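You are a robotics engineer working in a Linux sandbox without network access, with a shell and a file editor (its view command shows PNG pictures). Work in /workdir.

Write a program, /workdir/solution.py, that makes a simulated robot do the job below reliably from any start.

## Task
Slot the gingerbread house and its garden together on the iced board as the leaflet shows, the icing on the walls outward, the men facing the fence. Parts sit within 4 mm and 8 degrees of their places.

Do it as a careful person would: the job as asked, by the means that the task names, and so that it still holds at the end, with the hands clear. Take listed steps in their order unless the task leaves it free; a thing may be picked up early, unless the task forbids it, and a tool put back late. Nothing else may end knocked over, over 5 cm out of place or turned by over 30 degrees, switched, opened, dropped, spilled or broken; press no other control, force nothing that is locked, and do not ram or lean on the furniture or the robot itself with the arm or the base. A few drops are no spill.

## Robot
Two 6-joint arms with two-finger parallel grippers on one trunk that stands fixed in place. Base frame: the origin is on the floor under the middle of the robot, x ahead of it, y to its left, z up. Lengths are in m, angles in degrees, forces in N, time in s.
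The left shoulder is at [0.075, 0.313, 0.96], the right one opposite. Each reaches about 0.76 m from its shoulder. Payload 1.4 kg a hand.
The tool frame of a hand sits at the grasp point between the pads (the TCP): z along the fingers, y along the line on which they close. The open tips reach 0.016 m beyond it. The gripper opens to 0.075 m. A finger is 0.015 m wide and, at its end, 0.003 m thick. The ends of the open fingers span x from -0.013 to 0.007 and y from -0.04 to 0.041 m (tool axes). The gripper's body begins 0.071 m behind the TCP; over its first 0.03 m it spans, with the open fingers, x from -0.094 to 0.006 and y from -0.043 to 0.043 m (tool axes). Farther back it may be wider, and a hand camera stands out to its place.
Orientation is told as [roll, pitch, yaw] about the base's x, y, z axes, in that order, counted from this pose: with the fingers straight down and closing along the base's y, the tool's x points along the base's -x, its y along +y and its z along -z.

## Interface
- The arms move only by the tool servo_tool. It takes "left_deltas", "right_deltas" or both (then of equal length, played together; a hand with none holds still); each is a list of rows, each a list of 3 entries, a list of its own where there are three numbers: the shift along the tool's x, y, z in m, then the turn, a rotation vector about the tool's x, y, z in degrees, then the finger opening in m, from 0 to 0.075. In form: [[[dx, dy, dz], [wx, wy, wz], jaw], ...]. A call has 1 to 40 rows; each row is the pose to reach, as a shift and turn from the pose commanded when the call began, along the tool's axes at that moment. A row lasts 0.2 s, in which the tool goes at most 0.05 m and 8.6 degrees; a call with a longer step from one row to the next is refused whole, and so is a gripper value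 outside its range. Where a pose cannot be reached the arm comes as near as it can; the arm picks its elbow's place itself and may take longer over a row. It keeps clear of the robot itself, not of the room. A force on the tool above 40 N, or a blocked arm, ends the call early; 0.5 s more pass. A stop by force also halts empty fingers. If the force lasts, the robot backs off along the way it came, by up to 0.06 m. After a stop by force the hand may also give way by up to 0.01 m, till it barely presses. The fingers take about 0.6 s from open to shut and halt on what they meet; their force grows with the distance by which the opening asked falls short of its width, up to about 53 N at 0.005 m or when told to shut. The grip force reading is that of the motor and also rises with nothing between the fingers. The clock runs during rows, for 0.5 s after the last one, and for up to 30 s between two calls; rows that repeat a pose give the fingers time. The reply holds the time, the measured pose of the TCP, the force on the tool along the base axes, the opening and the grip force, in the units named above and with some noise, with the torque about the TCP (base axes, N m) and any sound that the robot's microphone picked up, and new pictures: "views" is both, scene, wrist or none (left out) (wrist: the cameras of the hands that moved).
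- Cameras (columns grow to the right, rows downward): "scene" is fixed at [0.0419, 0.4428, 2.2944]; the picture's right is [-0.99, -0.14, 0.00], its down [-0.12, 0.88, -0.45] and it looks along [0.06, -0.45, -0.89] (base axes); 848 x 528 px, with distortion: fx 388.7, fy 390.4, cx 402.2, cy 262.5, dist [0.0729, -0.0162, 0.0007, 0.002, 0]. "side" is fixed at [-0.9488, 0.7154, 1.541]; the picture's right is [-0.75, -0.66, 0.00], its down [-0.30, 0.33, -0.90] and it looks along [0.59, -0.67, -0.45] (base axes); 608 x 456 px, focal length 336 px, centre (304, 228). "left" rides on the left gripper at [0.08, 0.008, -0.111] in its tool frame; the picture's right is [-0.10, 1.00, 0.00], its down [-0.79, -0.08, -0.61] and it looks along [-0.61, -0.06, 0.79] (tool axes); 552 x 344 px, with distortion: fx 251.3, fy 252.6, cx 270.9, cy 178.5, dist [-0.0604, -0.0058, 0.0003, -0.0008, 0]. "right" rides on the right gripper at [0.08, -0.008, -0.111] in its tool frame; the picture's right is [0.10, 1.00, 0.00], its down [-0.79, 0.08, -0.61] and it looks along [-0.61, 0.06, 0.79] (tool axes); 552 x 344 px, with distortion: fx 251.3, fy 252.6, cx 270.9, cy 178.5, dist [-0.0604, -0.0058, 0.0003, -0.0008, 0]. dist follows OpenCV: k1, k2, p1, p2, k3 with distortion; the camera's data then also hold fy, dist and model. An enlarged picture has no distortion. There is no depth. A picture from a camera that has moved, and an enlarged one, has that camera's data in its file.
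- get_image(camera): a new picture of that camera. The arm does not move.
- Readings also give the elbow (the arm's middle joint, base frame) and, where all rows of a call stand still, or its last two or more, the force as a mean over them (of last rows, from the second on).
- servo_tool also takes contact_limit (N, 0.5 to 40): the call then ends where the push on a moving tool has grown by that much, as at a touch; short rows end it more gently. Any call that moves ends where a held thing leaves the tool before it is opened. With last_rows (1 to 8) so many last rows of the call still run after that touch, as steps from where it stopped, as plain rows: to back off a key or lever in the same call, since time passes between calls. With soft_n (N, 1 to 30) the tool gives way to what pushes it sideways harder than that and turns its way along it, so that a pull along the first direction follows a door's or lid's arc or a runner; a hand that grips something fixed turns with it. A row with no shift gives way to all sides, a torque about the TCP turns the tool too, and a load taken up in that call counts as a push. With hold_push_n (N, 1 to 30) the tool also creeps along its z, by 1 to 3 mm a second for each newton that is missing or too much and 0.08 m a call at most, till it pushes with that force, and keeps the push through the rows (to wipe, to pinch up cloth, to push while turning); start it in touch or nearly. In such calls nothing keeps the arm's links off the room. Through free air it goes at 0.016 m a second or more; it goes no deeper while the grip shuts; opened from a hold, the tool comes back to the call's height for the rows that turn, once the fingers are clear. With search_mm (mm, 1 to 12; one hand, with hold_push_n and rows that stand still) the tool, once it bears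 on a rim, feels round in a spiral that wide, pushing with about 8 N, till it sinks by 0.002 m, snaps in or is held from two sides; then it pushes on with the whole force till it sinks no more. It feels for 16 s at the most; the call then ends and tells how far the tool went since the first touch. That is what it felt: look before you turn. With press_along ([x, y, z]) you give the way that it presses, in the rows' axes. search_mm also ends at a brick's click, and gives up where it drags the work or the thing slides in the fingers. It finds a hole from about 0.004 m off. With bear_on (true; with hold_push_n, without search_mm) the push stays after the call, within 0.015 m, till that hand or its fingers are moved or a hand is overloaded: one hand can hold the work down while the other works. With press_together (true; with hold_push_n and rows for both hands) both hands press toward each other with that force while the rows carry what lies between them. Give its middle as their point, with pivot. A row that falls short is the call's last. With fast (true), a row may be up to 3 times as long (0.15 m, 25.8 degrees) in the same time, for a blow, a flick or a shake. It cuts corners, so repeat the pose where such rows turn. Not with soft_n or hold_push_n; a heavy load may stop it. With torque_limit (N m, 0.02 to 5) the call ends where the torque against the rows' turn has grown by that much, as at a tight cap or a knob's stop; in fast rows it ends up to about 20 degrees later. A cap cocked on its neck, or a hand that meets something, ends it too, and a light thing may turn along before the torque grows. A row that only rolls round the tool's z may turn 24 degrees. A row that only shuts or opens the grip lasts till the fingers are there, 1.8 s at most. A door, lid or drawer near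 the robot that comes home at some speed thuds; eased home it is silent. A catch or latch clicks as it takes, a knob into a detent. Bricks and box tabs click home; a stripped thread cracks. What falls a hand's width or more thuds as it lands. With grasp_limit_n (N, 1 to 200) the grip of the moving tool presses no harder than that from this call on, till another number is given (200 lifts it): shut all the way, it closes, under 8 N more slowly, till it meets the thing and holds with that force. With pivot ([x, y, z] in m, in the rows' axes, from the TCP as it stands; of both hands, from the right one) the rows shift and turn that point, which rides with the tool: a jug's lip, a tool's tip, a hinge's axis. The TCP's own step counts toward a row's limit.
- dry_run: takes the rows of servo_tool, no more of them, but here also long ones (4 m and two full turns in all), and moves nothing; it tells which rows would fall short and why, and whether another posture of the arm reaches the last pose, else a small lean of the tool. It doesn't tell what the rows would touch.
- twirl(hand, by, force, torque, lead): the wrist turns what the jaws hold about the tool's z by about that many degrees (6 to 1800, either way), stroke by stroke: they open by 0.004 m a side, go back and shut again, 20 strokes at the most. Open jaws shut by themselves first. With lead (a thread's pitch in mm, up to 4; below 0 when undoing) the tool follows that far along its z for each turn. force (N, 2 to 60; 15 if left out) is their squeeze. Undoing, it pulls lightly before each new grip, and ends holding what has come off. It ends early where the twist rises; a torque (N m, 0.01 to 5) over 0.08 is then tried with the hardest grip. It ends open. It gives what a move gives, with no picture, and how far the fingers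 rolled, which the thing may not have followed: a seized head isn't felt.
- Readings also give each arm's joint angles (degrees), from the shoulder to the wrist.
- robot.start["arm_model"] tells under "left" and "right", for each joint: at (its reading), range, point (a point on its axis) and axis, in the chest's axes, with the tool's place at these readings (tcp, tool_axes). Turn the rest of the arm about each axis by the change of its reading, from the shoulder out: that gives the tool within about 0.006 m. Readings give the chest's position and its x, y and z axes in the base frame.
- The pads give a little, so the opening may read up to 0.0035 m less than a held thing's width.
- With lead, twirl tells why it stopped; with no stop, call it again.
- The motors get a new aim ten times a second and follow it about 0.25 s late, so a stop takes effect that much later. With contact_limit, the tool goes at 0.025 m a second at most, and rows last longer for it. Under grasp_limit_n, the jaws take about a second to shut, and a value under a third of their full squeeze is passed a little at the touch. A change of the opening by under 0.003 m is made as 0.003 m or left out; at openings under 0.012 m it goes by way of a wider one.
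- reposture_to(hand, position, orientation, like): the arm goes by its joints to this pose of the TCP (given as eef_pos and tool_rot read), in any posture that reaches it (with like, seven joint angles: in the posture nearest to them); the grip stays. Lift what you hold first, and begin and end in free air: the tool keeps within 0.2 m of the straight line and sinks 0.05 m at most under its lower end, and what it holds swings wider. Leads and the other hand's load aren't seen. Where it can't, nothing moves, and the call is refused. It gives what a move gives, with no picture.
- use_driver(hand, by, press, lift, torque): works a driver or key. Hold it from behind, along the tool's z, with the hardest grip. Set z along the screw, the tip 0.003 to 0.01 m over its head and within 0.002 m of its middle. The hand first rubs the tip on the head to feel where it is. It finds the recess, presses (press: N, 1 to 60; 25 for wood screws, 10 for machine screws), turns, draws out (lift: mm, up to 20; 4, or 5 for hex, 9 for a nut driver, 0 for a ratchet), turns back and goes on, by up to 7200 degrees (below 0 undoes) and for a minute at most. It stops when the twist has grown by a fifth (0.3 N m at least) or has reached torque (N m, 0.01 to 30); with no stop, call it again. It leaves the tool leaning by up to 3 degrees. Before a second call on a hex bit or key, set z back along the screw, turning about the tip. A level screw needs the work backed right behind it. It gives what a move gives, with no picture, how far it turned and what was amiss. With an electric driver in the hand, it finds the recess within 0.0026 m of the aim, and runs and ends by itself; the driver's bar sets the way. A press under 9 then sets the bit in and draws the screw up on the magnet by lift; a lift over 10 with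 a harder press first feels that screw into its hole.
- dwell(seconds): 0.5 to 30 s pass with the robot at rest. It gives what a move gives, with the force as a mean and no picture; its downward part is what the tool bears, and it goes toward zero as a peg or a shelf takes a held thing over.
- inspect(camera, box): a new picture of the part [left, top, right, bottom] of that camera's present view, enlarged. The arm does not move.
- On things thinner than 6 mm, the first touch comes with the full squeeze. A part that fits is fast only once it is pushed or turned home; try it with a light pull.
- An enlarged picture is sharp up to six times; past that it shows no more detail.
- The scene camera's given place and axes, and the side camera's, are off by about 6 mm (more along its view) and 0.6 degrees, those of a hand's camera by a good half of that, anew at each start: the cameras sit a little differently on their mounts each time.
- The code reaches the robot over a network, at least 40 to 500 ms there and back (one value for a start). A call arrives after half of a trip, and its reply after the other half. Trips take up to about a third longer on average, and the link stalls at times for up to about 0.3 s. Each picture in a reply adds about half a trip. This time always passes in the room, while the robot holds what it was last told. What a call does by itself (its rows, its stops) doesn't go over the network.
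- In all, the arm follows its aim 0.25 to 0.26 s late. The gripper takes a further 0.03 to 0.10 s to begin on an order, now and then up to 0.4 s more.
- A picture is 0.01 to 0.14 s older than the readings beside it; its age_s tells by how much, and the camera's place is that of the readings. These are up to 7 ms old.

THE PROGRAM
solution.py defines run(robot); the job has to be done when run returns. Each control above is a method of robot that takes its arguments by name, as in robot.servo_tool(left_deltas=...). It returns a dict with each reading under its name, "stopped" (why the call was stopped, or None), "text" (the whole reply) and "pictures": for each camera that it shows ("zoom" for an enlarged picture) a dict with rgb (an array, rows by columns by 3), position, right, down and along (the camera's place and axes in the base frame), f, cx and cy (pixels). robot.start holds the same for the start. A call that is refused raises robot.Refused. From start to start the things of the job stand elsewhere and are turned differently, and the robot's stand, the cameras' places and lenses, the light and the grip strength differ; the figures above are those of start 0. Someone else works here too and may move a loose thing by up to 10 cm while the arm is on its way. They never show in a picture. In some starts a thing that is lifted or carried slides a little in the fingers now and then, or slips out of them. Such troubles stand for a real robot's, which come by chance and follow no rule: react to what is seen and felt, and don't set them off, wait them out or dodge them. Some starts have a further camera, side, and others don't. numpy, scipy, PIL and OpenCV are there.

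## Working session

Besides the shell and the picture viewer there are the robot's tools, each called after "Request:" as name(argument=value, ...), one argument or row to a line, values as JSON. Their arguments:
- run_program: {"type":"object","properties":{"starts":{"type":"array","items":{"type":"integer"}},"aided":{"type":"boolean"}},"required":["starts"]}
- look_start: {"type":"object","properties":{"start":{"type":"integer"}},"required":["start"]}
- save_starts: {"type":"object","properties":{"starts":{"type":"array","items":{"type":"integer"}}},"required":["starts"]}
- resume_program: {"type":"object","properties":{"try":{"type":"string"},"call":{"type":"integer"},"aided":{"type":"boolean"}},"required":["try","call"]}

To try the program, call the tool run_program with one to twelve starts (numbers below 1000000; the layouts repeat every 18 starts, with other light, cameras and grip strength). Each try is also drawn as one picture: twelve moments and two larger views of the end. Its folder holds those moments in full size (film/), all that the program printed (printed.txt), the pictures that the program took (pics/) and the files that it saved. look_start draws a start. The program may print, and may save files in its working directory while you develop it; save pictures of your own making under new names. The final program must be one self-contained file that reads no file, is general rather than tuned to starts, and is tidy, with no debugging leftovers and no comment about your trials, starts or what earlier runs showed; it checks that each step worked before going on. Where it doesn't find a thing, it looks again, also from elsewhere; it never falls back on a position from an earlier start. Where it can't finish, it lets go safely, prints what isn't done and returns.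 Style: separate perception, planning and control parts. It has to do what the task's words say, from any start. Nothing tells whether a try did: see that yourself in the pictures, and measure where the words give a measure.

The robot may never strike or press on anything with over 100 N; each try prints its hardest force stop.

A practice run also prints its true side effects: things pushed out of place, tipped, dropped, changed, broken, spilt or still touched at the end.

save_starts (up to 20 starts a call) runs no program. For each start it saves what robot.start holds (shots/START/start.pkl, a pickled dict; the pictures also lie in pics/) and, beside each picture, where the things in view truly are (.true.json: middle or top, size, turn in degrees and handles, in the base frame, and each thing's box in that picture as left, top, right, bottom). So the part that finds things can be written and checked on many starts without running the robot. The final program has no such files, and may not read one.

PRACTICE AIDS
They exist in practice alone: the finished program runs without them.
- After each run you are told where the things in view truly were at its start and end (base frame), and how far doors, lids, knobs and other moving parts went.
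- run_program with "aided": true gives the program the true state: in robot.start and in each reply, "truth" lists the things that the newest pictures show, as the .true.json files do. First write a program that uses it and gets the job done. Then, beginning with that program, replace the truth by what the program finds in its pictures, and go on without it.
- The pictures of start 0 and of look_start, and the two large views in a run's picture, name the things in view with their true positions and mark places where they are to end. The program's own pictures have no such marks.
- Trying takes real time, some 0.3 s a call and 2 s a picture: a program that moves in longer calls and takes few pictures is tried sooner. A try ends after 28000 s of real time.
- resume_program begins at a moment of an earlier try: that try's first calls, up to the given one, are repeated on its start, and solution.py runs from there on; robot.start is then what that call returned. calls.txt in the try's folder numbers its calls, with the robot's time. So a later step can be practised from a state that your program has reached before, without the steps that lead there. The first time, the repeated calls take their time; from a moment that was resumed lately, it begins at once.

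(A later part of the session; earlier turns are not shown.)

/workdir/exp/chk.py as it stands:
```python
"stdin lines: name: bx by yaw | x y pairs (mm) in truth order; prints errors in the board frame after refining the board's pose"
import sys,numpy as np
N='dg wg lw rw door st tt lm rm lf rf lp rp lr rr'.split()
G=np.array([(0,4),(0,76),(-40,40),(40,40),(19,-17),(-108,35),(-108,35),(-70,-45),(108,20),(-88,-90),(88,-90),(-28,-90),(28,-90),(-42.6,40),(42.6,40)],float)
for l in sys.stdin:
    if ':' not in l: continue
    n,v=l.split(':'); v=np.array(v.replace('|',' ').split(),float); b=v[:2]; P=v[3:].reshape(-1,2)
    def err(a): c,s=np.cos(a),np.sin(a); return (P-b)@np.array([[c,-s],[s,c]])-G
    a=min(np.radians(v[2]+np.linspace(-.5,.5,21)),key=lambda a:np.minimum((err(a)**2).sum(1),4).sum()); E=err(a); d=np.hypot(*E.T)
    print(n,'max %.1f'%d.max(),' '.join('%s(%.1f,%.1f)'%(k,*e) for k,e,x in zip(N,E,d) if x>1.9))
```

Request:
run_program(
  starts=[614,632,627,616,621,622,624,626,628,623,618,625],
)

```text
start 614: the program ran to its end; ended at 1452 s after 886 calls; force stops 0; side effects: none; picture: runs/039_start614/film.png
truly, at the start (base frame, m): iced cake board middle [0.404, 0.038, 0.752], turned -85.0 degrees; door gable middle [0.464, 0.375, 0.807], turned -90.0 degrees; window gable middle [0.444, -0.312, 0.807], turned -80.0 degrees; gingerbread wall middle [0.404, 0.375, 0.781], turned -90.0 degrees; gingerbread wall middle [0.385, -0.323, 0.781], turned -80.0 degrees; gingerbread door middle [0.349, 0.305, 0.774], turned -90.0 degrees; short tree biscuit middle [0.464, 0.26, 0.779], turned -90.0 degrees; tall tree biscuit middle [0.424, -0.199, 0.788], turned -80.0 degrees; gingerbread man middle [0.404, 0.26, 0.784],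 turned -90.0 degrees; gingerbread man middle [0.365, -0.209, 0.784], turned -80.0 degrees; gingerbread fence middle [0.349, 0.39, 0.768], turned -90.0 degrees; gingerbread fence middle [0.333, -0.347, 0.768], turned -80.0 degrees; short peppermint stick middle [0.349, 0.24, 0.775], turned -90.0 degrees; short peppermint stick middle [0.307, -0.199, 0.775], turned -80.0 degrees; gingerbread roof middle [0.268, 0.428, 0.769], turned 101.0 degrees; gingerbread roof middle [0.222, -0.345, 0.769], turned 11.0 degrees
truly, at the end (base frame, m): iced cake board middle [0.367, 0.007, 0.752], turned -73.0 degrees; door gable middle [0.37, 0.009, 0.814], turned -73.0 degrees; window gable middle [0.439, 0.03, 0.814], turned 107.0 degrees; gingerbread wall middle [0.392, 0.057, 0.8], turned -163.0 degrees; gingerbread wall middle [0.416, -0.02, 0.8], turned 17.0 degrees; gingerbread door middle [0.357, -0.017, 0.781], turned 17.0 degrees; short tree biscuit middle [0.368, 0.12, 0.786], turned -73.0 degrees; tall tree biscuit middle [0.368, 0.12, 0.807], turned 17.0 degrees; gingerbread man middle [0.303, 0.06, 0.791], turned -73.0 degrees; gingerbread man middle [0.417, -0.091, 0.791], turned -73.0 degrees; gingerbread fence middle [0.255, 0.065, 0.775], turned -73.0 degrees; gingerbread fence middle [0.307, -0.104, 0.775], turned -73.0 degrees; short peppermint stick middle [0.273, 0.021, 0.787], turned -140.0 degrees; short peppermint stick middle [0.289, -0.047, 0.782], turned -58.0 degrees; gingerbread roof middle [0.392, 0.061, 0.857], turned 107.0 degrees; gingerbread roof middle [0.418, -0.021, 0.857], turned -73.0 degrees
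ridge stick: the fingers have met something
left post: the fingers shut to 0 mm instead of 12
All parts are in their places.

start 632: the program ran to its end; ended at 1510 s after 816 calls; force stops 0; side effects: none; picture: runs/039_start632/film.png
truly, at the start (base frame, m): iced cake board middle [0.404, 0.038, 0.752], turned -85.0 degrees; door gable middle [0.464, 0.375, 0.807], turned -90.0 degrees; window gable middle [0.444, -0.312, 0.807], turned -80.0 degrees; gingerbread wall middle [0.404, 0.375, 0.781], turned -90.0 degrees; gingerbread wall middle [0.385, -0.323, 0.781], turned -80.0 degrees; gingerbread door middle [0.349, 0.305, 0.774], turned -90.0 degrees; short tree biscuit middle [0.464, 0.26, 0.779], turned -90.0 degrees; tall tree biscuit middle [0.424, -0.199, 0.788], turned -80.0 degrees; gingerbread man middle [0.404, 0.26, 0.784], turned -90.0 degrees; gingerbread man middle [0.365, -0.209, 0.784], turned -80.0 degrees; gingerbread fence middle [0.349, 0.39, 0.768], turned -90.0 degrees; gingerbread fence middle [0.334, -0.347, 0.768], turned -80.0 degrees; short peppermint stick middle [0.349, 0.24, 0.775], turned -90.0 degrees; short peppermint stick middle [0.307, -0.199, 0.775], turned -80.0 degrees; gingerbread roof middle [0.268, 0.428, 0.769], turned 101.0 degrees; gingerbread roof middle [0.223, -0.345, 0.769], turned 11.0 degrees
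truly, at the end (base frame, m): iced cake board middle [0.367, 0.004, 0.752], turned -73.0 degrees; door gable middle [0.371, 0.005, 0.814], turned -73.0 degrees; window gable middle [0.44, 0.026, 0.814], turned 107.0 degrees; gingerbread wall middle [0.394, 0.055, 0.8], turned -163.0 degrees; gingerbread wall middle [0.418, -0.022, 0.8], turned 17.0 degrees; gingerbread door middle [0.357, -0.018, 0.781], turned 18.0 degrees; short tree biscuit middle [0.368, 0.117, 0.786], turned -73.0 degrees; tall tree biscuit middle [0.368, 0.115, 0.807], turned 17.0 degrees; gingerbread man middle [0.304, 0.057, 0.791], turned -73.0 degrees; gingerbread man middle [0.418, -0.094, 0.791], turned -73.0 degrees; gingerbread fence middle [0.255, 0.061, 0.775], turned -73.0 degrees; gingerbread fence middle [0.307, -0.107, 0.775], turned -73.0 degrees; short peppermint stick middle [0.273, 0.004, 0.783], turned -133.0 degrees; short peppermint stick middle [0.289, -0.05, 0.782], turned -58.0 degrees; gingerbread roof middle [0.392, 0.057, 0.857], turned 107.0 degrees; gingerbread roof middle [0.418, -0.025, 0.857], turned -73.0 degrees
ridge stick: the fingers have met something
All parts are in their places.

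start 627: the program ran to its end; ended at 1545 s after 941 calls; force stops 0; side effects: none; picture: runs/039_start627/film.png
truly, at the start (base frame, m): iced cake board middle [0.343, 0.038, 0.752], turned -14.0 degrees; door gable middle [0.464, 0.375, 0.807], turned -90.0 degrees; window gable middle [0.455, -0.319, 0.807], turned -91.0 degrees; gingerbread wall middle [0.404, 0.375, 0.781], turned -90.0 degrees; gingerbread wall middle [0.395, -0.318, 0.781], turned -91.0 degrees; gingerbread door middle [0.349, 0.305, 0.774], turned -90.0 degrees; short tree biscuit middle [0.464, 0.26, 0.779], turned -90.0 degrees; tall tree biscuit middle [0.457, -0.204, 0.788], turned -91.0 degrees; gingerbread man middle [0.404, 0.26, 0.784], turned -90.0 degrees; gingerbread man middle [0.397, -0.203, 0.784], turned -91.0 degrees; gingerbread fence middle [0.349, 0.39, 0.768], turned -90.0 degrees; gingerbread fence middle [0.34, -0.332, 0.768], turned -91.0 degrees; short peppermint stick middle [0.349, 0.24, 0.775], turned -90.0 degrees; short peppermint stick middle [0.342, -0.182, 0.775], turned -91.0 degrees; gingerbread roof middle [0.274, 0.375, 0.769], turned -90.0 degrees; gingerbread roof middle [0.252, -0.359, 0.769], turned -90.0 degrees
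truly, at the end (base frame, m): iced cake board middle [0.367, 0.032, 0.752], turned -68.0 degrees; door gable middle [0.37, 0.033, 0.814], turned -68.0 degrees; window gable middle [0.437, 0.06, 0.814], turned 111.0 degrees; gingerbread wall middle [0.389, 0.083, 0.8], turned -158.0 degrees; gingerbread wall middle [0.418, 0.008, 0.8], turned 21.0 degrees; gingerbread door middle [0.357, 0.008, 0.781], turned -157.0 degrees; short tree biscuit middle [0.36, 0.145, 0.786], turned -68.0 degrees; tall tree biscuit middle [0.36, 0.145, 0.807], turned -159.0 degrees; gingerbread man middle [0.299, 0.081, 0.791], turned -68.0 degrees; gingerbread man middle [0.425, -0.061, 0.791], turned -68.0 degrees; gingerbread fence middle [0.251, 0.081, 0.775], turned -69.0 degrees; gingerbread fence middle [0.316, -0.083, 0.775], turned -68.0 degrees; short peppermint stick middle [0.273, 0.024, 0.782], turned -128.0 degrees; short peppermint stick middle [0.294, -0.028, 0.782], turned -67.0 degrees; gingerbread roof middle [0.388, 0.087, 0.857], turned 112.0 degrees; gingerbread roof middle [0.418, 0.006, 0.857], turned -68.0 degrees
board: the fingers have met something
ridge stick: no grip reaches it
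ridge stick: no grip reaches it
ridge stick: no grip reaches it
ridge stick: no grip reaches it
ridge stick: no grip reaches it
ridge stick: no grip reaches it
ridge stick: no grip reaches it
All parts are in their places.

start 616: the program ran to its end; ended at 1751 s after 832 calls; force stops 0; side effects: none; picture: runs/039_start616/film.png
truly, at the start (base frame, m): iced cake board middle [0.428, 0.06, 0.752], turned 180.0 degrees; door gable middle [0.514, 0.375, 0.807], turned -90.0 degrees; window gable middle [0.475, -0.327, 0.807], turned -92.0 degrees; gingerbread wall middle [0.454, 0.375, 0.781], turned -90.0 degrees; gingerbread wall middle [0.415, -0.324, 0.781], turned -92.0 degrees; gingerbread door middle [0.399, 0.305, 0.774], turned -90.0 degrees; short tree biscuit middle [0.514, 0.26, 0.779], turned -90.0 degrees; tall tree biscuit middle [0.48, -0.212, 0.788], turned -92.0 degrees; gingerbread man middle [0.454, 0.26, 0.784], turned -90.0 degrees; gingerbread man middle [0.42, -0.209, 0.784], turned -92.0 degrees; gingerbread fence middle [0.399, 0.39, 0.768], turned -90.0 degrees; gingerbread fence middle [0.359, -0.337, 0.768], turned -92.0 degrees; short peppermint stick middle [0.399, 0.24, 0.775], turned -90.0 degrees; short peppermint stick middle [0.366, -0.187, 0.775], turned -92.0 degrees; gingerbread roof middle [0.315, 0.446, 0.769], turned 33.0 degrees; gingerbread roof middle [0.27, -0.339, 0.769], turned 34.0 degrees
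truly, at the end (base frame, m): iced cake board middle [0.361, 0.018, 0.752], turned -77.0 degrees; door gable middle [0.366, 0.019, 0.814], turned -76.0 degrees; window gable middle [0.435, 0.035, 0.814], turned 103.0 degrees; gingerbread wall middle [0.392, 0.067, 0.8], turned -166.0 degrees; gingerbread wall middle [0.41, -0.013, 0.8], turned 13.0 degrees; gingerbread door middle [0.349, -0.004, 0.781], turned -167.0 degrees; short tree biscuit middle [0.371, 0.131, 0.786], turned -77.0 degrees; tall tree biscuit middle [0.372, 0.131, 0.807], turned -167.0 degrees; gingerbread man middle [0.301, 0.075, 0.791], turned -76.0 degrees; gingerbread man middle [0.405, -0.083, 0.791], turned -76.0 degrees; gingerbread fence middle [0.253, 0.082, 0.775], turned -77.0 degrees; gingerbread fence middle [0.294, -0.089, 0.775], turned -78.0 degrees; short peppermint stick middle [0.267, 0.025, 0.782], turned -136.0 degrees; short peppermint stick middle [0.28, -0.03, 0.782], turned -62.0 degrees; gingerbread roof middle [0.391, 0.069, 0.857], turned 103.0 degrees; gingerbread roof middle [0.41, -0.015, 0.857], turned -77.0 degrees
door gable: it is not down in its place
All parts are in their places.

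start 621: the program ran to its end; ended at 1451 s after 728 calls; force stops 0; side effects: none; picture: runs/039_start621/film.png
truly, at the start (base frame, m): iced cake board middle [0.396, -0.035, 0.752], turned -172.0 degrees; door gable middle [0.514, 0.325, 0.807], turned -90.0 degrees; window gable middle [0.499, -0.366, 0.807], turned -89.0 degrees; gingerbread wall middle [0.454, 0.325, 0.781], turned -90.0 degrees; gingerbread wall middle [0.439, -0.367, 0.781], turned -89.0 degrees; gingerbread door middle [0.399, 0.255, 0.774], turned -90.0 degrees; short tree biscuit middle [0.514, 0.21, 0.779], turned -90.0 degrees; tall tree biscuit middle [0.496, -0.251, 0.788], turned -89.0 degrees; gingerbread man middle [0.454, 0.21, 0.784], turned -90.0 degrees; gingerbread man middle [0.436, -0.252, 0.784], turned -89.0 degrees; gingerbread fence middle [0.399, 0.34, 0.768], turned -90.0 degrees; gingerbread fence middle [0.384, -0.384, 0.768], turned -89.0 degrees; short peppermint stick middle [0.399, 0.19, 0.775], turned -90.0 degrees; short peppermint stick middle [0.381, -0.234, 0.775], turned -89.0 degrees; gingerbread roof middle [0.324, 0.325, 0.769], turned -90.0 degrees; gingerbread roof middle [0.31, -0.358, 0.769], turned -173.0 degrees
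truly, at the end (base frame, m): iced cake board middle [0.37, -0.029, 0.752], turned -72.0 degrees; door gable middle [0.374, -0.028, 0.814], turned -72.0 degrees; window gable middle [0.443, -0.006, 0.814], turned 108.0 degrees; gingerbread wall middle [0.396, 0.022, 0.8], turned -163.0 degrees; gingerbread wall middle [0.421, -0.055, 0.8], turned 17.0 degrees; gingerbread door middle [0.36, -0.051, 0.781], turned -162.0 degrees; short tree biscuit middle [0.371, 0.084, 0.786], turned -73.0 degrees; tall tree biscuit middle [0.371, 0.084, 0.807], turned 17.0 degrees; gingerbread man middle [0.306, 0.024, 0.791], turned -72.0 degrees; gingerbread man middle [0.422, -0.126, 0.791], turned -72.0 degrees; gingerbread fence middle [0.257, 0.027, 0.775], turned -72.0 degrees; gingerbread fence middle [0.312, -0.139, 0.775], turned -72.0 degrees; short peppermint stick middle [0.276, -0.03, 0.782], turned -131.0 degrees; short peppermint stick middle [0.293, -0.083, 0.782], turned -57.0 degrees; gingerbread roof middle [0.395, 0.024, 0.857], turned 108.0 degrees; gingerbread roof middle [0.422, -0.058, 0.857], turned -72.0 degrees
All parts are in their places.

start 622: the program ran to its end; ended at 1642 s after 829 calls; force stops 0; side effects: none; picture: runs/039_start622/film.png
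truly, at the start (base frame, m): iced cake board middle [0.332, 0.061, 0.752], turned 180.0 degrees; door gable middle [0.464, 0.375, 0.807], turned -90.0 degrees; window gable middle [0.467, -0.3, 0.807], turned -87.0 degrees; gingerbread wall middle [0.404, 0.375, 0.781], turned -90.0 degrees; gingerbread wall middle [0.407, -0.303, 0.781], turned -87.0 degrees; gingerbread door middle [0.349, 0.305, 0.774], turned -90.0 degrees; short tree biscuit middle [0.464, 0.26, 0.779], turned -90.0 degrees; tall tree biscuit middle [0.461, -0.185, 0.788], turned -87.0 degrees; gingerbread man middle [0.404, 0.26, 0.784], turned -90.0 degrees; gingerbread man middle [0.401, -0.188, 0.784], turned -87.0 degrees; gingerbread fence middle [0.349, 0.39, 0.768], turned -90.0 degrees; gingerbread fence middle [0.353, -0.321, 0.768], turned -87.0 degrees; short peppermint stick middle [0.349, 0.24, 0.775], turned -90.0 degrees; short peppermint stick middle [0.345, -0.171, 0.775], turned -87.0 degrees; gingerbread roof middle [0.274, 0.375, 0.769], turned -90.0 degrees; gingerbread roof middle [0.225, -0.294, 0.769], turned 88.0 degrees
truly, at the end (base frame, m): iced cake board middle [0.376, 0.001, 0.752], turned -75.0 degrees; door gable middle [0.38, 0.002, 0.814], turned -76.0 degrees; window gable middle [0.45, 0.02, 0.814], turned 105.0 degrees; gingerbread wall middle [0.406, 0.051, 0.8], turned -165.0 degrees; gingerbread wall middle [0.426, -0.028, 0.8], turned 14.0 degrees; gingerbread door middle [0.365, -0.022, 0.781], turned 15.0 degrees; short tree biscuit middle [0.383, 0.114, 0.786], turned -75.0 degrees; tall tree biscuit middle [0.383, 0.115, 0.807], turned -165.0 degrees; gingerbread man middle [0.315, 0.057, 0.791], turned -75.0 degrees; gingerbread man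 middle [0.422, -0.099, 0.791], turned -74.0 degrees; gingerbread fence middle [0.266, 0.063, 0.775], turned -75.0 degrees; gingerbread fence middle [0.31, -0.107, 0.775], turned -76.0 degrees; short peppermint stick middle [0.282, 0.005, 0.782], turned -135.0 degrees; short peppermint stick middle [0.296, -0.049, 0.782], turned -63.0 degrees; gingerbread roof middle [0.404, 0.053, 0.857], turned 105.0 degrees; gingerbread roof middle [0.426, -0.03, 0.857], turned -75.0 degrees
ridge stick: it is not where it was
All parts are in their places.

start 624: the program ran to its end; ended at 2816 s after 1365 calls; force stops 0; side effects: none; picture: runs/039_start624/film.png
truly, at the start (base frame, m): iced cake board middle [0.328, -0.015, 0.752], turned -178.0 degrees; door gable middle [0.464, 0.325, 0.807], turned -90.0 degrees; window gable middle [0.442, -0.391, 0.807], turned -104.0 degrees; gingerbread wall middle [0.404, 0.325, 0.781], turned -90.0 degrees; gingerbread wall middle [0.384, -0.377, 0.781], turned -104.0 degrees; gingerbread door middle [0.349, 0.255, 0.774], turned -90.0 degrees; short tree biscuit middle [0.464, 0.21, 0.779], turned -90.0 degrees; tall tree biscuit middle [0.47, -0.28, 0.788], turned -104.0 degrees; gingerbread man middle [0.404, 0.21, 0.784], turned -90.0 degrees; gingerbread man middle [0.412, -0.265, 0.784], turned -104.0 degrees; gingerbread fence middle [0.349, 0.34, 0.768], turned -90.0 degrees; gingerbread fence middle [0.327, -0.378, 0.768], turned -104.0 degrees; short peppermint stick middle [0.349, 0.19, 0.775], turned -90.0 degrees; short peppermint stick middle [0.363, -0.232, 0.775], turned -104.0 degrees; gingerbread roof middle [0.27, 0.382, 0.769], turned -162.0 degrees; gingerbread roof middle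 [0.225, -0.408, 0.769], turned 172.0 degrees
truly, at the end (base frame, m): iced cake board middle [0.373, -0.022, 0.752], turned -72.0 degrees; door gable middle [0.378, -0.021, 0.815], turned -72.0 degrees; window gable middle [0.445, 0.001, 0.814], turned 108.0 degrees; gingerbread wall middle [0.398, 0.029, 0.8], turned -162.0 degrees; gingerbread wall middle [0.423, -0.048, 0.8], turned 18.0 degrees; gingerbread door middle [0.363, -0.045, 0.781], turned -162.0 degrees; short tree biscuit middle [0.373, 0.09, 0.786], turned -72.0 degrees; tall tree biscuit middle [0.372, 0.089, 0.807], turned -162.0 degrees; gingerbread man middle [0.309, 0.03, 0.791], turned -71.0 degrees; gingerbread man middle [0.425, -0.12, 0.791], turned -71.0 degrees; gingerbread fence middle [0.26, 0.034, 0.775], turned -72.0 degrees; gingerbread fence middle [0.315, -0.134, 0.775], turned -72.0 degrees; short peppermint stick middle [0.418, -0.085, 0.77], turned 133.0 degrees; short peppermint stick middle [0.296, -0.077, 0.793], turned 123.0 degrees; gingerbread roof middle [0.399, 0.031, 0.857], turned 108.0 degrees; gingerbread roof middle [0.426, -0.05, 0.857], turned -72.0 degrees
right post: it is not in its place
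left post: it is not in its place
left post: no grip reaches it
left post: it is nowhere to be seen
left post: no grip reaches it
left post: it is nowhere to be seen
left post: no grip reaches it
Not done: left post

start 626: the program ran to its end; ended at 1762 s after 1022 calls; force stops 0; side effects: none; picture: runs/039_start626/film.png
truly, at the start (base frame, m): iced cake board middle [0.376, -0.021, 0.752], turned -82.0 degrees; door gable middle [0.464, 0.325, 0.807], turned -90.0 degrees; window gable middle [0.464, -0.365, 0.807], turned -90.0 degrees; gingerbread wall middle [0.404, 0.325, 0.781], turned -90.0 degrees; gingerbread wall middle [0.404, -0.365, 0.781], turned -90.0 degrees; gingerbread door middle [0.349, 0.255, 0.774], turned -90.0 degrees; short tree biscuit middle [0.464, 0.21, 0.779], turned -90.0 degrees; tall tree biscuit middle [0.464, -0.25, 0.788], turned -90.0 degrees; gingerbread man middle [0.404, 0.21, 0.784], turned -90.0 degrees; gingerbread man middle [0.404, -0.25, 0.784], turned -90.0 degrees; gingerbread fence middle [0.349, 0.34, 0.768], turned -90.0 degrees; gingerbread fence middle [0.349, -0.38, 0.768], turned -90.0 degrees; short peppermint stick middle [0.349, 0.19, 0.775], turned -90.0 degrees; short peppermint stick middle [0.349, -0.23, 0.775], turned -90.0 degrees; gingerbread roof middle [0.274, 0.325, 0.769], turned -90.0 degrees; gingerbread roof middle [0.245, -0.411, 0.769], turned 136.0 degrees
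truly, at the end (base frame, m): iced cake board middle [0.366, -0.024, 0.752], turned -78.0 degrees; door gable middle [0.37, -0.023, 0.814], turned -78.0 degrees; window gable middle [0.44, -0.008, 0.814], turned 102.0 degrees; gingerbread wall middle [0.398, 0.023, 0.8], turned -168.0 degrees; gingerbread wall middle [0.414, -0.055, 0.8], turned 12.0 degrees; gingerbread door middle [0.353, -0.046, 0.781], turned 13.0 degrees; short tree biscuit middle [0.377, 0.088, 0.786], turned -77.0 degrees; tall tree biscuit middle [0.377, 0.088, 0.807], turned 12.0 degrees; gingerbread man middle [0.307, 0.035, 0.791], turned -78.0 degrees; gingerbread man middle [0.408, -0.126, 0.791], turned -78.0 degrees; gingerbread fence middle [0.259, 0.043, 0.775], turned -77.0 degrees; gingerbread fence middle [0.296, -0.129, 0.775], turned -78.0 degrees; short peppermint stick middle [0.272, -0.017, 0.784], turned -122.0 degrees; short peppermint stick middle [0.284, -0.071, 0.782], turned -57.0 degrees; gingerbread roof middle [0.395, 0.027, 0.857], turned 102.0 degrees; gingerbread roof middle [0.413, -0.057, 0.857], turned -78.0 degrees
right roof: it is not down in its place
left man: it does not go in
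All parts are in their places.

start 628: the program ran to its end; ended at 1293 s after 762 calls; force stops 0; side effects: none; picture: runs/039_start628/film.png
truly, at the start (base frame, m): iced cake board middle [0.443, 0.089, 0.752], turned -87.0 degrees; door gable middle [0.514, 0.425, 0.807], turned -90.0 degrees; window gable middle [0.513, -0.262, 0.807], turned -89.0 degrees; gingerbread wall middle [0.454, 0.425, 0.781], turned -90.0 degrees; gingerbread wall middle [0.453, -0.263, 0.781], turned -89.0 degrees; gingerbread door middle [0.399, 0.355, 0.774], turned -90.0 degrees; short tree biscuit middle [0.514, 0.31, 0.779], turned -90.0 degrees; tall tree biscuit middle [0.511, -0.147, 0.788], turned -89.0 degrees; gingerbread man middle [0.454, 0.31, 0.784], turned -90.0 degrees; gingerbread man middle [0.451, -0.148, 0.784], turned -89.0 degrees; gingerbread fence middle [0.399, 0.44, 0.768], turned -90.0 degrees; gingerbread fence middle [0.398, -0.279, 0.768], turned -89.0 degrees; short peppermint stick middle [0.399, 0.29, 0.775], turned -90.0 degrees; short peppermint stick middle [0.396, -0.129, 0.775], turned -89.0 degrees; gingerbread roof middle [0.324, 0.425, 0.769], turned -90.0 degrees; gingerbread roof middle [0.273, -0.244, 0.769], turned 101.0 degrees
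truly, at the end (base frame, m): iced cake board middle [0.367, 0.032, 0.752], turned -73.0 degrees; door gable middle [0.371, 0.033, 0.814], turned -72.0 degrees; window gable middle [0.44, 0.055, 0.814], turned 108.0 degrees; gingerbread wall middle [0.393, 0.082, 0.8], turned -163.0 degrees; gingerbread wall middle [0.417, 0.006, 0.8], turned 17.0 degrees; gingerbread door middle [0.357, 0.009, 0.781], turned -162.0 degrees; short tree biscuit middle [0.369, 0.145, 0.786], turned -73.0 degrees; tall tree biscuit middle [0.37, 0.144, 0.807], turned -164.0 degrees; gingerbread man middle [0.303, 0.085, 0.791], turned -73.0 degrees; gingerbread man middle [0.418, -0.066, 0.791], turned -73.0 degrees; gingerbread fence middle [0.255, 0.089, 0.775], turned -73.0 degrees; gingerbread fence middle [0.307, -0.079, 0.775], turned -73.0 degrees; short peppermint stick middle [0.273, 0.032, 0.782], turned -148.0 degrees; short peppermint stick middle [0.29, -0.022, 0.782], turned -58.0 degrees; gingerbread roof middle [0.393, 0.085, 0.857], turned 108.0 degrees; gingerbread roof middle [0.418, 0.003, 0.857], turned -72.0 degrees
All parts are in their places.

start 623: the program ran to its end; ended at 1525 s after 842 calls; force stops 0; side effects: none; picture: runs/039_start623/film.png
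truly, at the start (base frame, m): iced cake board middle [0.463, -0.032, 0.752], turned -179.0 degrees; door gable middle [0.564, 0.325, 0.807], turned -90.0 degrees; window gable middle [0.563, -0.355, 0.807], turned -91.0 degrees; gingerbread wall middle [0.504, 0.325, 0.781], turned -90.0 degrees; gingerbread wall middle [0.503, -0.354, 0.781], turned -91.0 degrees; gingerbread door middle [0.449, 0.255, 0.774], turned -90.0 degrees; short tree biscuit middle [0.564, 0.21, 0.779], turned -90.0 degrees; tall tree biscuit middle [0.564, -0.24, 0.788], turned -91.0 degrees; gingerbread man middle [0.504, 0.21, 0.784], turned -90.0 degrees; gingerbread man middle [0.504, -0.239, 0.784], turned -91.0 degrees; gingerbread fence middle [0.449, 0.34, 0.768], turned -90.0 degrees; gingerbread fence middle [0.447, -0.368, 0.768], turned -91.0 degrees; short peppermint stick middle [0.449, 0.19, 0.775], turned -90.0 degrees; short peppermint stick middle [0.449, -0.219, 0.775], turned -91.0 degrees; gingerbread roof middle [0.374, 0.325, 0.769], turned -90.0 degrees; gingerbread roof middle [0.326, -0.336, 0.769], turned 9.0 degrees
truly, at the end (base frame, m): iced cake board middle [0.374, -0.019, 0.752], turned -76.0 degrees; door gable middle [0.378, -0.018, 0.814], turned -76.0 degrees; window gable middle [0.448, 0.0, 0.814], turned 104.0 degrees; gingerbread wall middle [0.403, 0.03, 0.8], turned -166.0 degrees; gingerbread wall middle [0.423, -0.048, 0.8], turned 14.0 degrees; gingerbread door middle [0.362, -0.04, 0.781], turned -166.0 degrees; short tree biscuit middle [0.381, 0.094, 0.786], turned -76.0 degrees; tall tree biscuit middle [0.382, 0.094, 0.807], turned 14.0 degrees; gingerbread man middle [0.313, 0.037, 0.791], turned -76.0 degrees; gingerbread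 man middle [0.419, -0.119, 0.791], turned -76.0 degrees; gingerbread fence middle [0.264, 0.044, 0.775], turned -76.0 degrees; gingerbread fence middle [0.309, -0.126, 0.775], turned -76.0 degrees; short peppermint stick middle [0.279, -0.014, 0.782], turned -135.0 degrees; short peppermint stick middle [0.293, -0.069, 0.782], turned -65.0 degrees; gingerbread roof middle [0.402, 0.033, 0.857], turned 104.0 degrees; gingerbread roof middle [0.424, -0.051, 0.857], turned -76.0 degrees
board: the board has been moved
door gable: it does not go all the way in
left rack: the fingers have met something
All parts are in their places.

start 618: the program ran to its end; ended at 1634 s after 842 calls; force stops 0; side effects: none; picture: runs/039_start618/film.png
truly, at the start (base frame, m): iced cake board middle [0.484, -0.084, 0.752], turned 12.0 degrees; door gable middle [0.614, 0.275, 0.807], turned -90.0 degrees; window gable middle [0.595, -0.415, 0.807], turned -91.0 degrees; gingerbread wall middle [0.554, 0.275, 0.781], turned -90.0 degrees; gingerbread wall middle [0.535, -0.414, 0.781], turned -91.0 degrees; gingerbread door middle [0.499, 0.205, 0.774], turned -90.0 degrees; short tree biscuit middle [0.614, 0.16, 0.779], turned -90.0 degrees; tall tree biscuit middle [0.597, -0.3, 0.788], turned -91.0 degrees; gingerbread man middle [0.554, 0.16, 0.784], turned -90.0 degrees; gingerbread man middle [0.537, -0.299, 0.784], turned -91.0 degrees; gingerbread fence middle [0.499, 0.29, 0.768], turned -90.0 degrees; gingerbread fence middle [0.48, -0.428, 0.768], turned -91.0 degrees; short peppermint stick middle [0.499, 0.14, 0.775], turned -90.0 degrees; short peppermint stick middle [0.482, -0.278, 0.775], turned -91.0 degrees; gingerbread roof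 middle [0.416, 0.36, 0.767], turned 5.0 degrees; gingerbread roof middle [0.363, -0.47, 0.769], turned 148.0 degrees
truly, at the end (base frame, m): iced cake board middle [0.382, -0.046, 0.752], turned -68.0 degrees; door gable middle [0.386, -0.045, 0.814], turned -69.0 degrees; window gable middle [0.453, -0.019, 0.814], turned 111.0 degrees; gingerbread wall middle [0.405, 0.006, 0.8], turned -158.0 degrees; gingerbread wall middle [0.435, -0.069, 0.8], turned 21.0 degrees; gingerbread door middle [0.373, -0.07, 0.781], turned -158.0 degrees; short tree biscuit middle [0.375, 0.068, 0.786], turned -68.0 degrees; tall tree biscuit middle [0.374, 0.067, 0.807], turned 21.0 degrees; gingerbread man middle [0.315, 0.002, 0.791], turned -68.0 degrees; gingerbread man middle [0.44, -0.139, 0.791], turned -68.0 degrees; gingerbread fence middle [0.266, 0.002, 0.775], turned -68.0 degrees; gingerbread fence middle [0.331, -0.161, 0.775], turned -69.0 degrees; short peppermint stick middle [0.288, -0.054, 0.782], turned -128.0 degrees; short peppermint stick middle [0.309, -0.106, 0.784], turned -54.0 degrees; gingerbread roof middle [0.404, 0.008, 0.857], turned 111.0 degrees; gingerbread roof middle [0.435, -0.072, 0.857], turned -69.0 degrees
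All parts are in their places.

start 625: the program ran to its end; ended at 2353 s after 1214 calls; force stops 0; side effects: none; picture: runs/039_start625/film.png
truly, at the start (base frame, m): iced cake board middle [0.493, -0.126, 0.752], turned -16.0 degrees; door gable middle [0.614, 0.225, 0.807], turned -90.0 degrees; window gable middle [0.619, -0.468, 0.807], turned -90.0 degrees; gingerbread wall middle [0.554, 0.225, 0.781], turned -90.0 degrees; gingerbread wall middle [0.559, -0.468, 0.781], turned -90.0 degrees; gingerbread door middle [0.499, 0.155, 0.774], turned -90.0 degrees; short tree biscuit middle [0.614, 0.11, 0.779], turned -90.0 degrees; tall tree biscuit middle [0.619, -0.353, 0.788], turned -90.0 degrees; gingerbread man middle [0.554, 0.11, 0.784], turned -90.0 degrees; gingerbread man middle [0.559, -0.353, 0.784], turned -90.0 degrees; gingerbread fence middle [0.499, 0.24, 0.768], turned -90.0 degrees; gingerbread fence middle [0.504, -0.483, 0.768], turned -90.0 degrees; short peppermint stick middle [0.499, 0.09, 0.775], turned -90.0 degrees; short peppermint stick middle [0.504, -0.333, 0.775], turned -90.0 degrees; gingerbread roof middle [0.424, 0.225, 0.769], turned -90.0 degrees; gingerbread roof middle [0.411, -0.519, 0.769], turned 76.0 degrees
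truly, at the end (base frame, m): iced cake board middle [0.366, -0.076, 0.752], turned -67.0 degrees; door gable middle [0.37, -0.075, 0.814], turned -67.0 degrees; window gable middle [0.436, -0.046, 0.814], turned 113.0 degrees; gingerbread wall middle [0.388, -0.022, 0.8], turned -157.0 degrees; gingerbread wall middle [0.419, -0.097, 0.8], turned 23.0 degrees; gingerbread door middle [0.357, -0.1, 0.781], turned -156.0 degrees; short tree biscuit middle [0.356, 0.038, 0.786], turned -67.0 degrees; tall tree biscuit middle [0.358, 0.037, 0.807], turned 23.0 degrees; gingerbread man middle [0.296, -0.03, 0.791], turned -67.0 degrees; gingerbread man middle [0.425, -0.167, 0.791], turned -67.0 degrees; gingerbread fence middle [0.249, -0.031, 0.775], turned -67.0 degrees; gingerbread fence middle [0.317, -0.193, 0.775], turned -67.0 degrees; short peppermint stick middle [0.272, -0.086, 0.782], turned -127.0 degrees; short peppermint stick middle [0.294, -0.137, 0.782], turned -53.0 degrees; gingerbread roof middle [0.386, -0.021, 0.857], turned 113.0 degrees; gingerbread roof middle [0.42, -0.1, 0.857], turned -67.0 degrees
door gable: it does not go all the way in
left rack: the fingers have met something
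left rack: the fingers have met something
Not done: right roof, short tree, tall tree, left man, right man, right fence, right post
```

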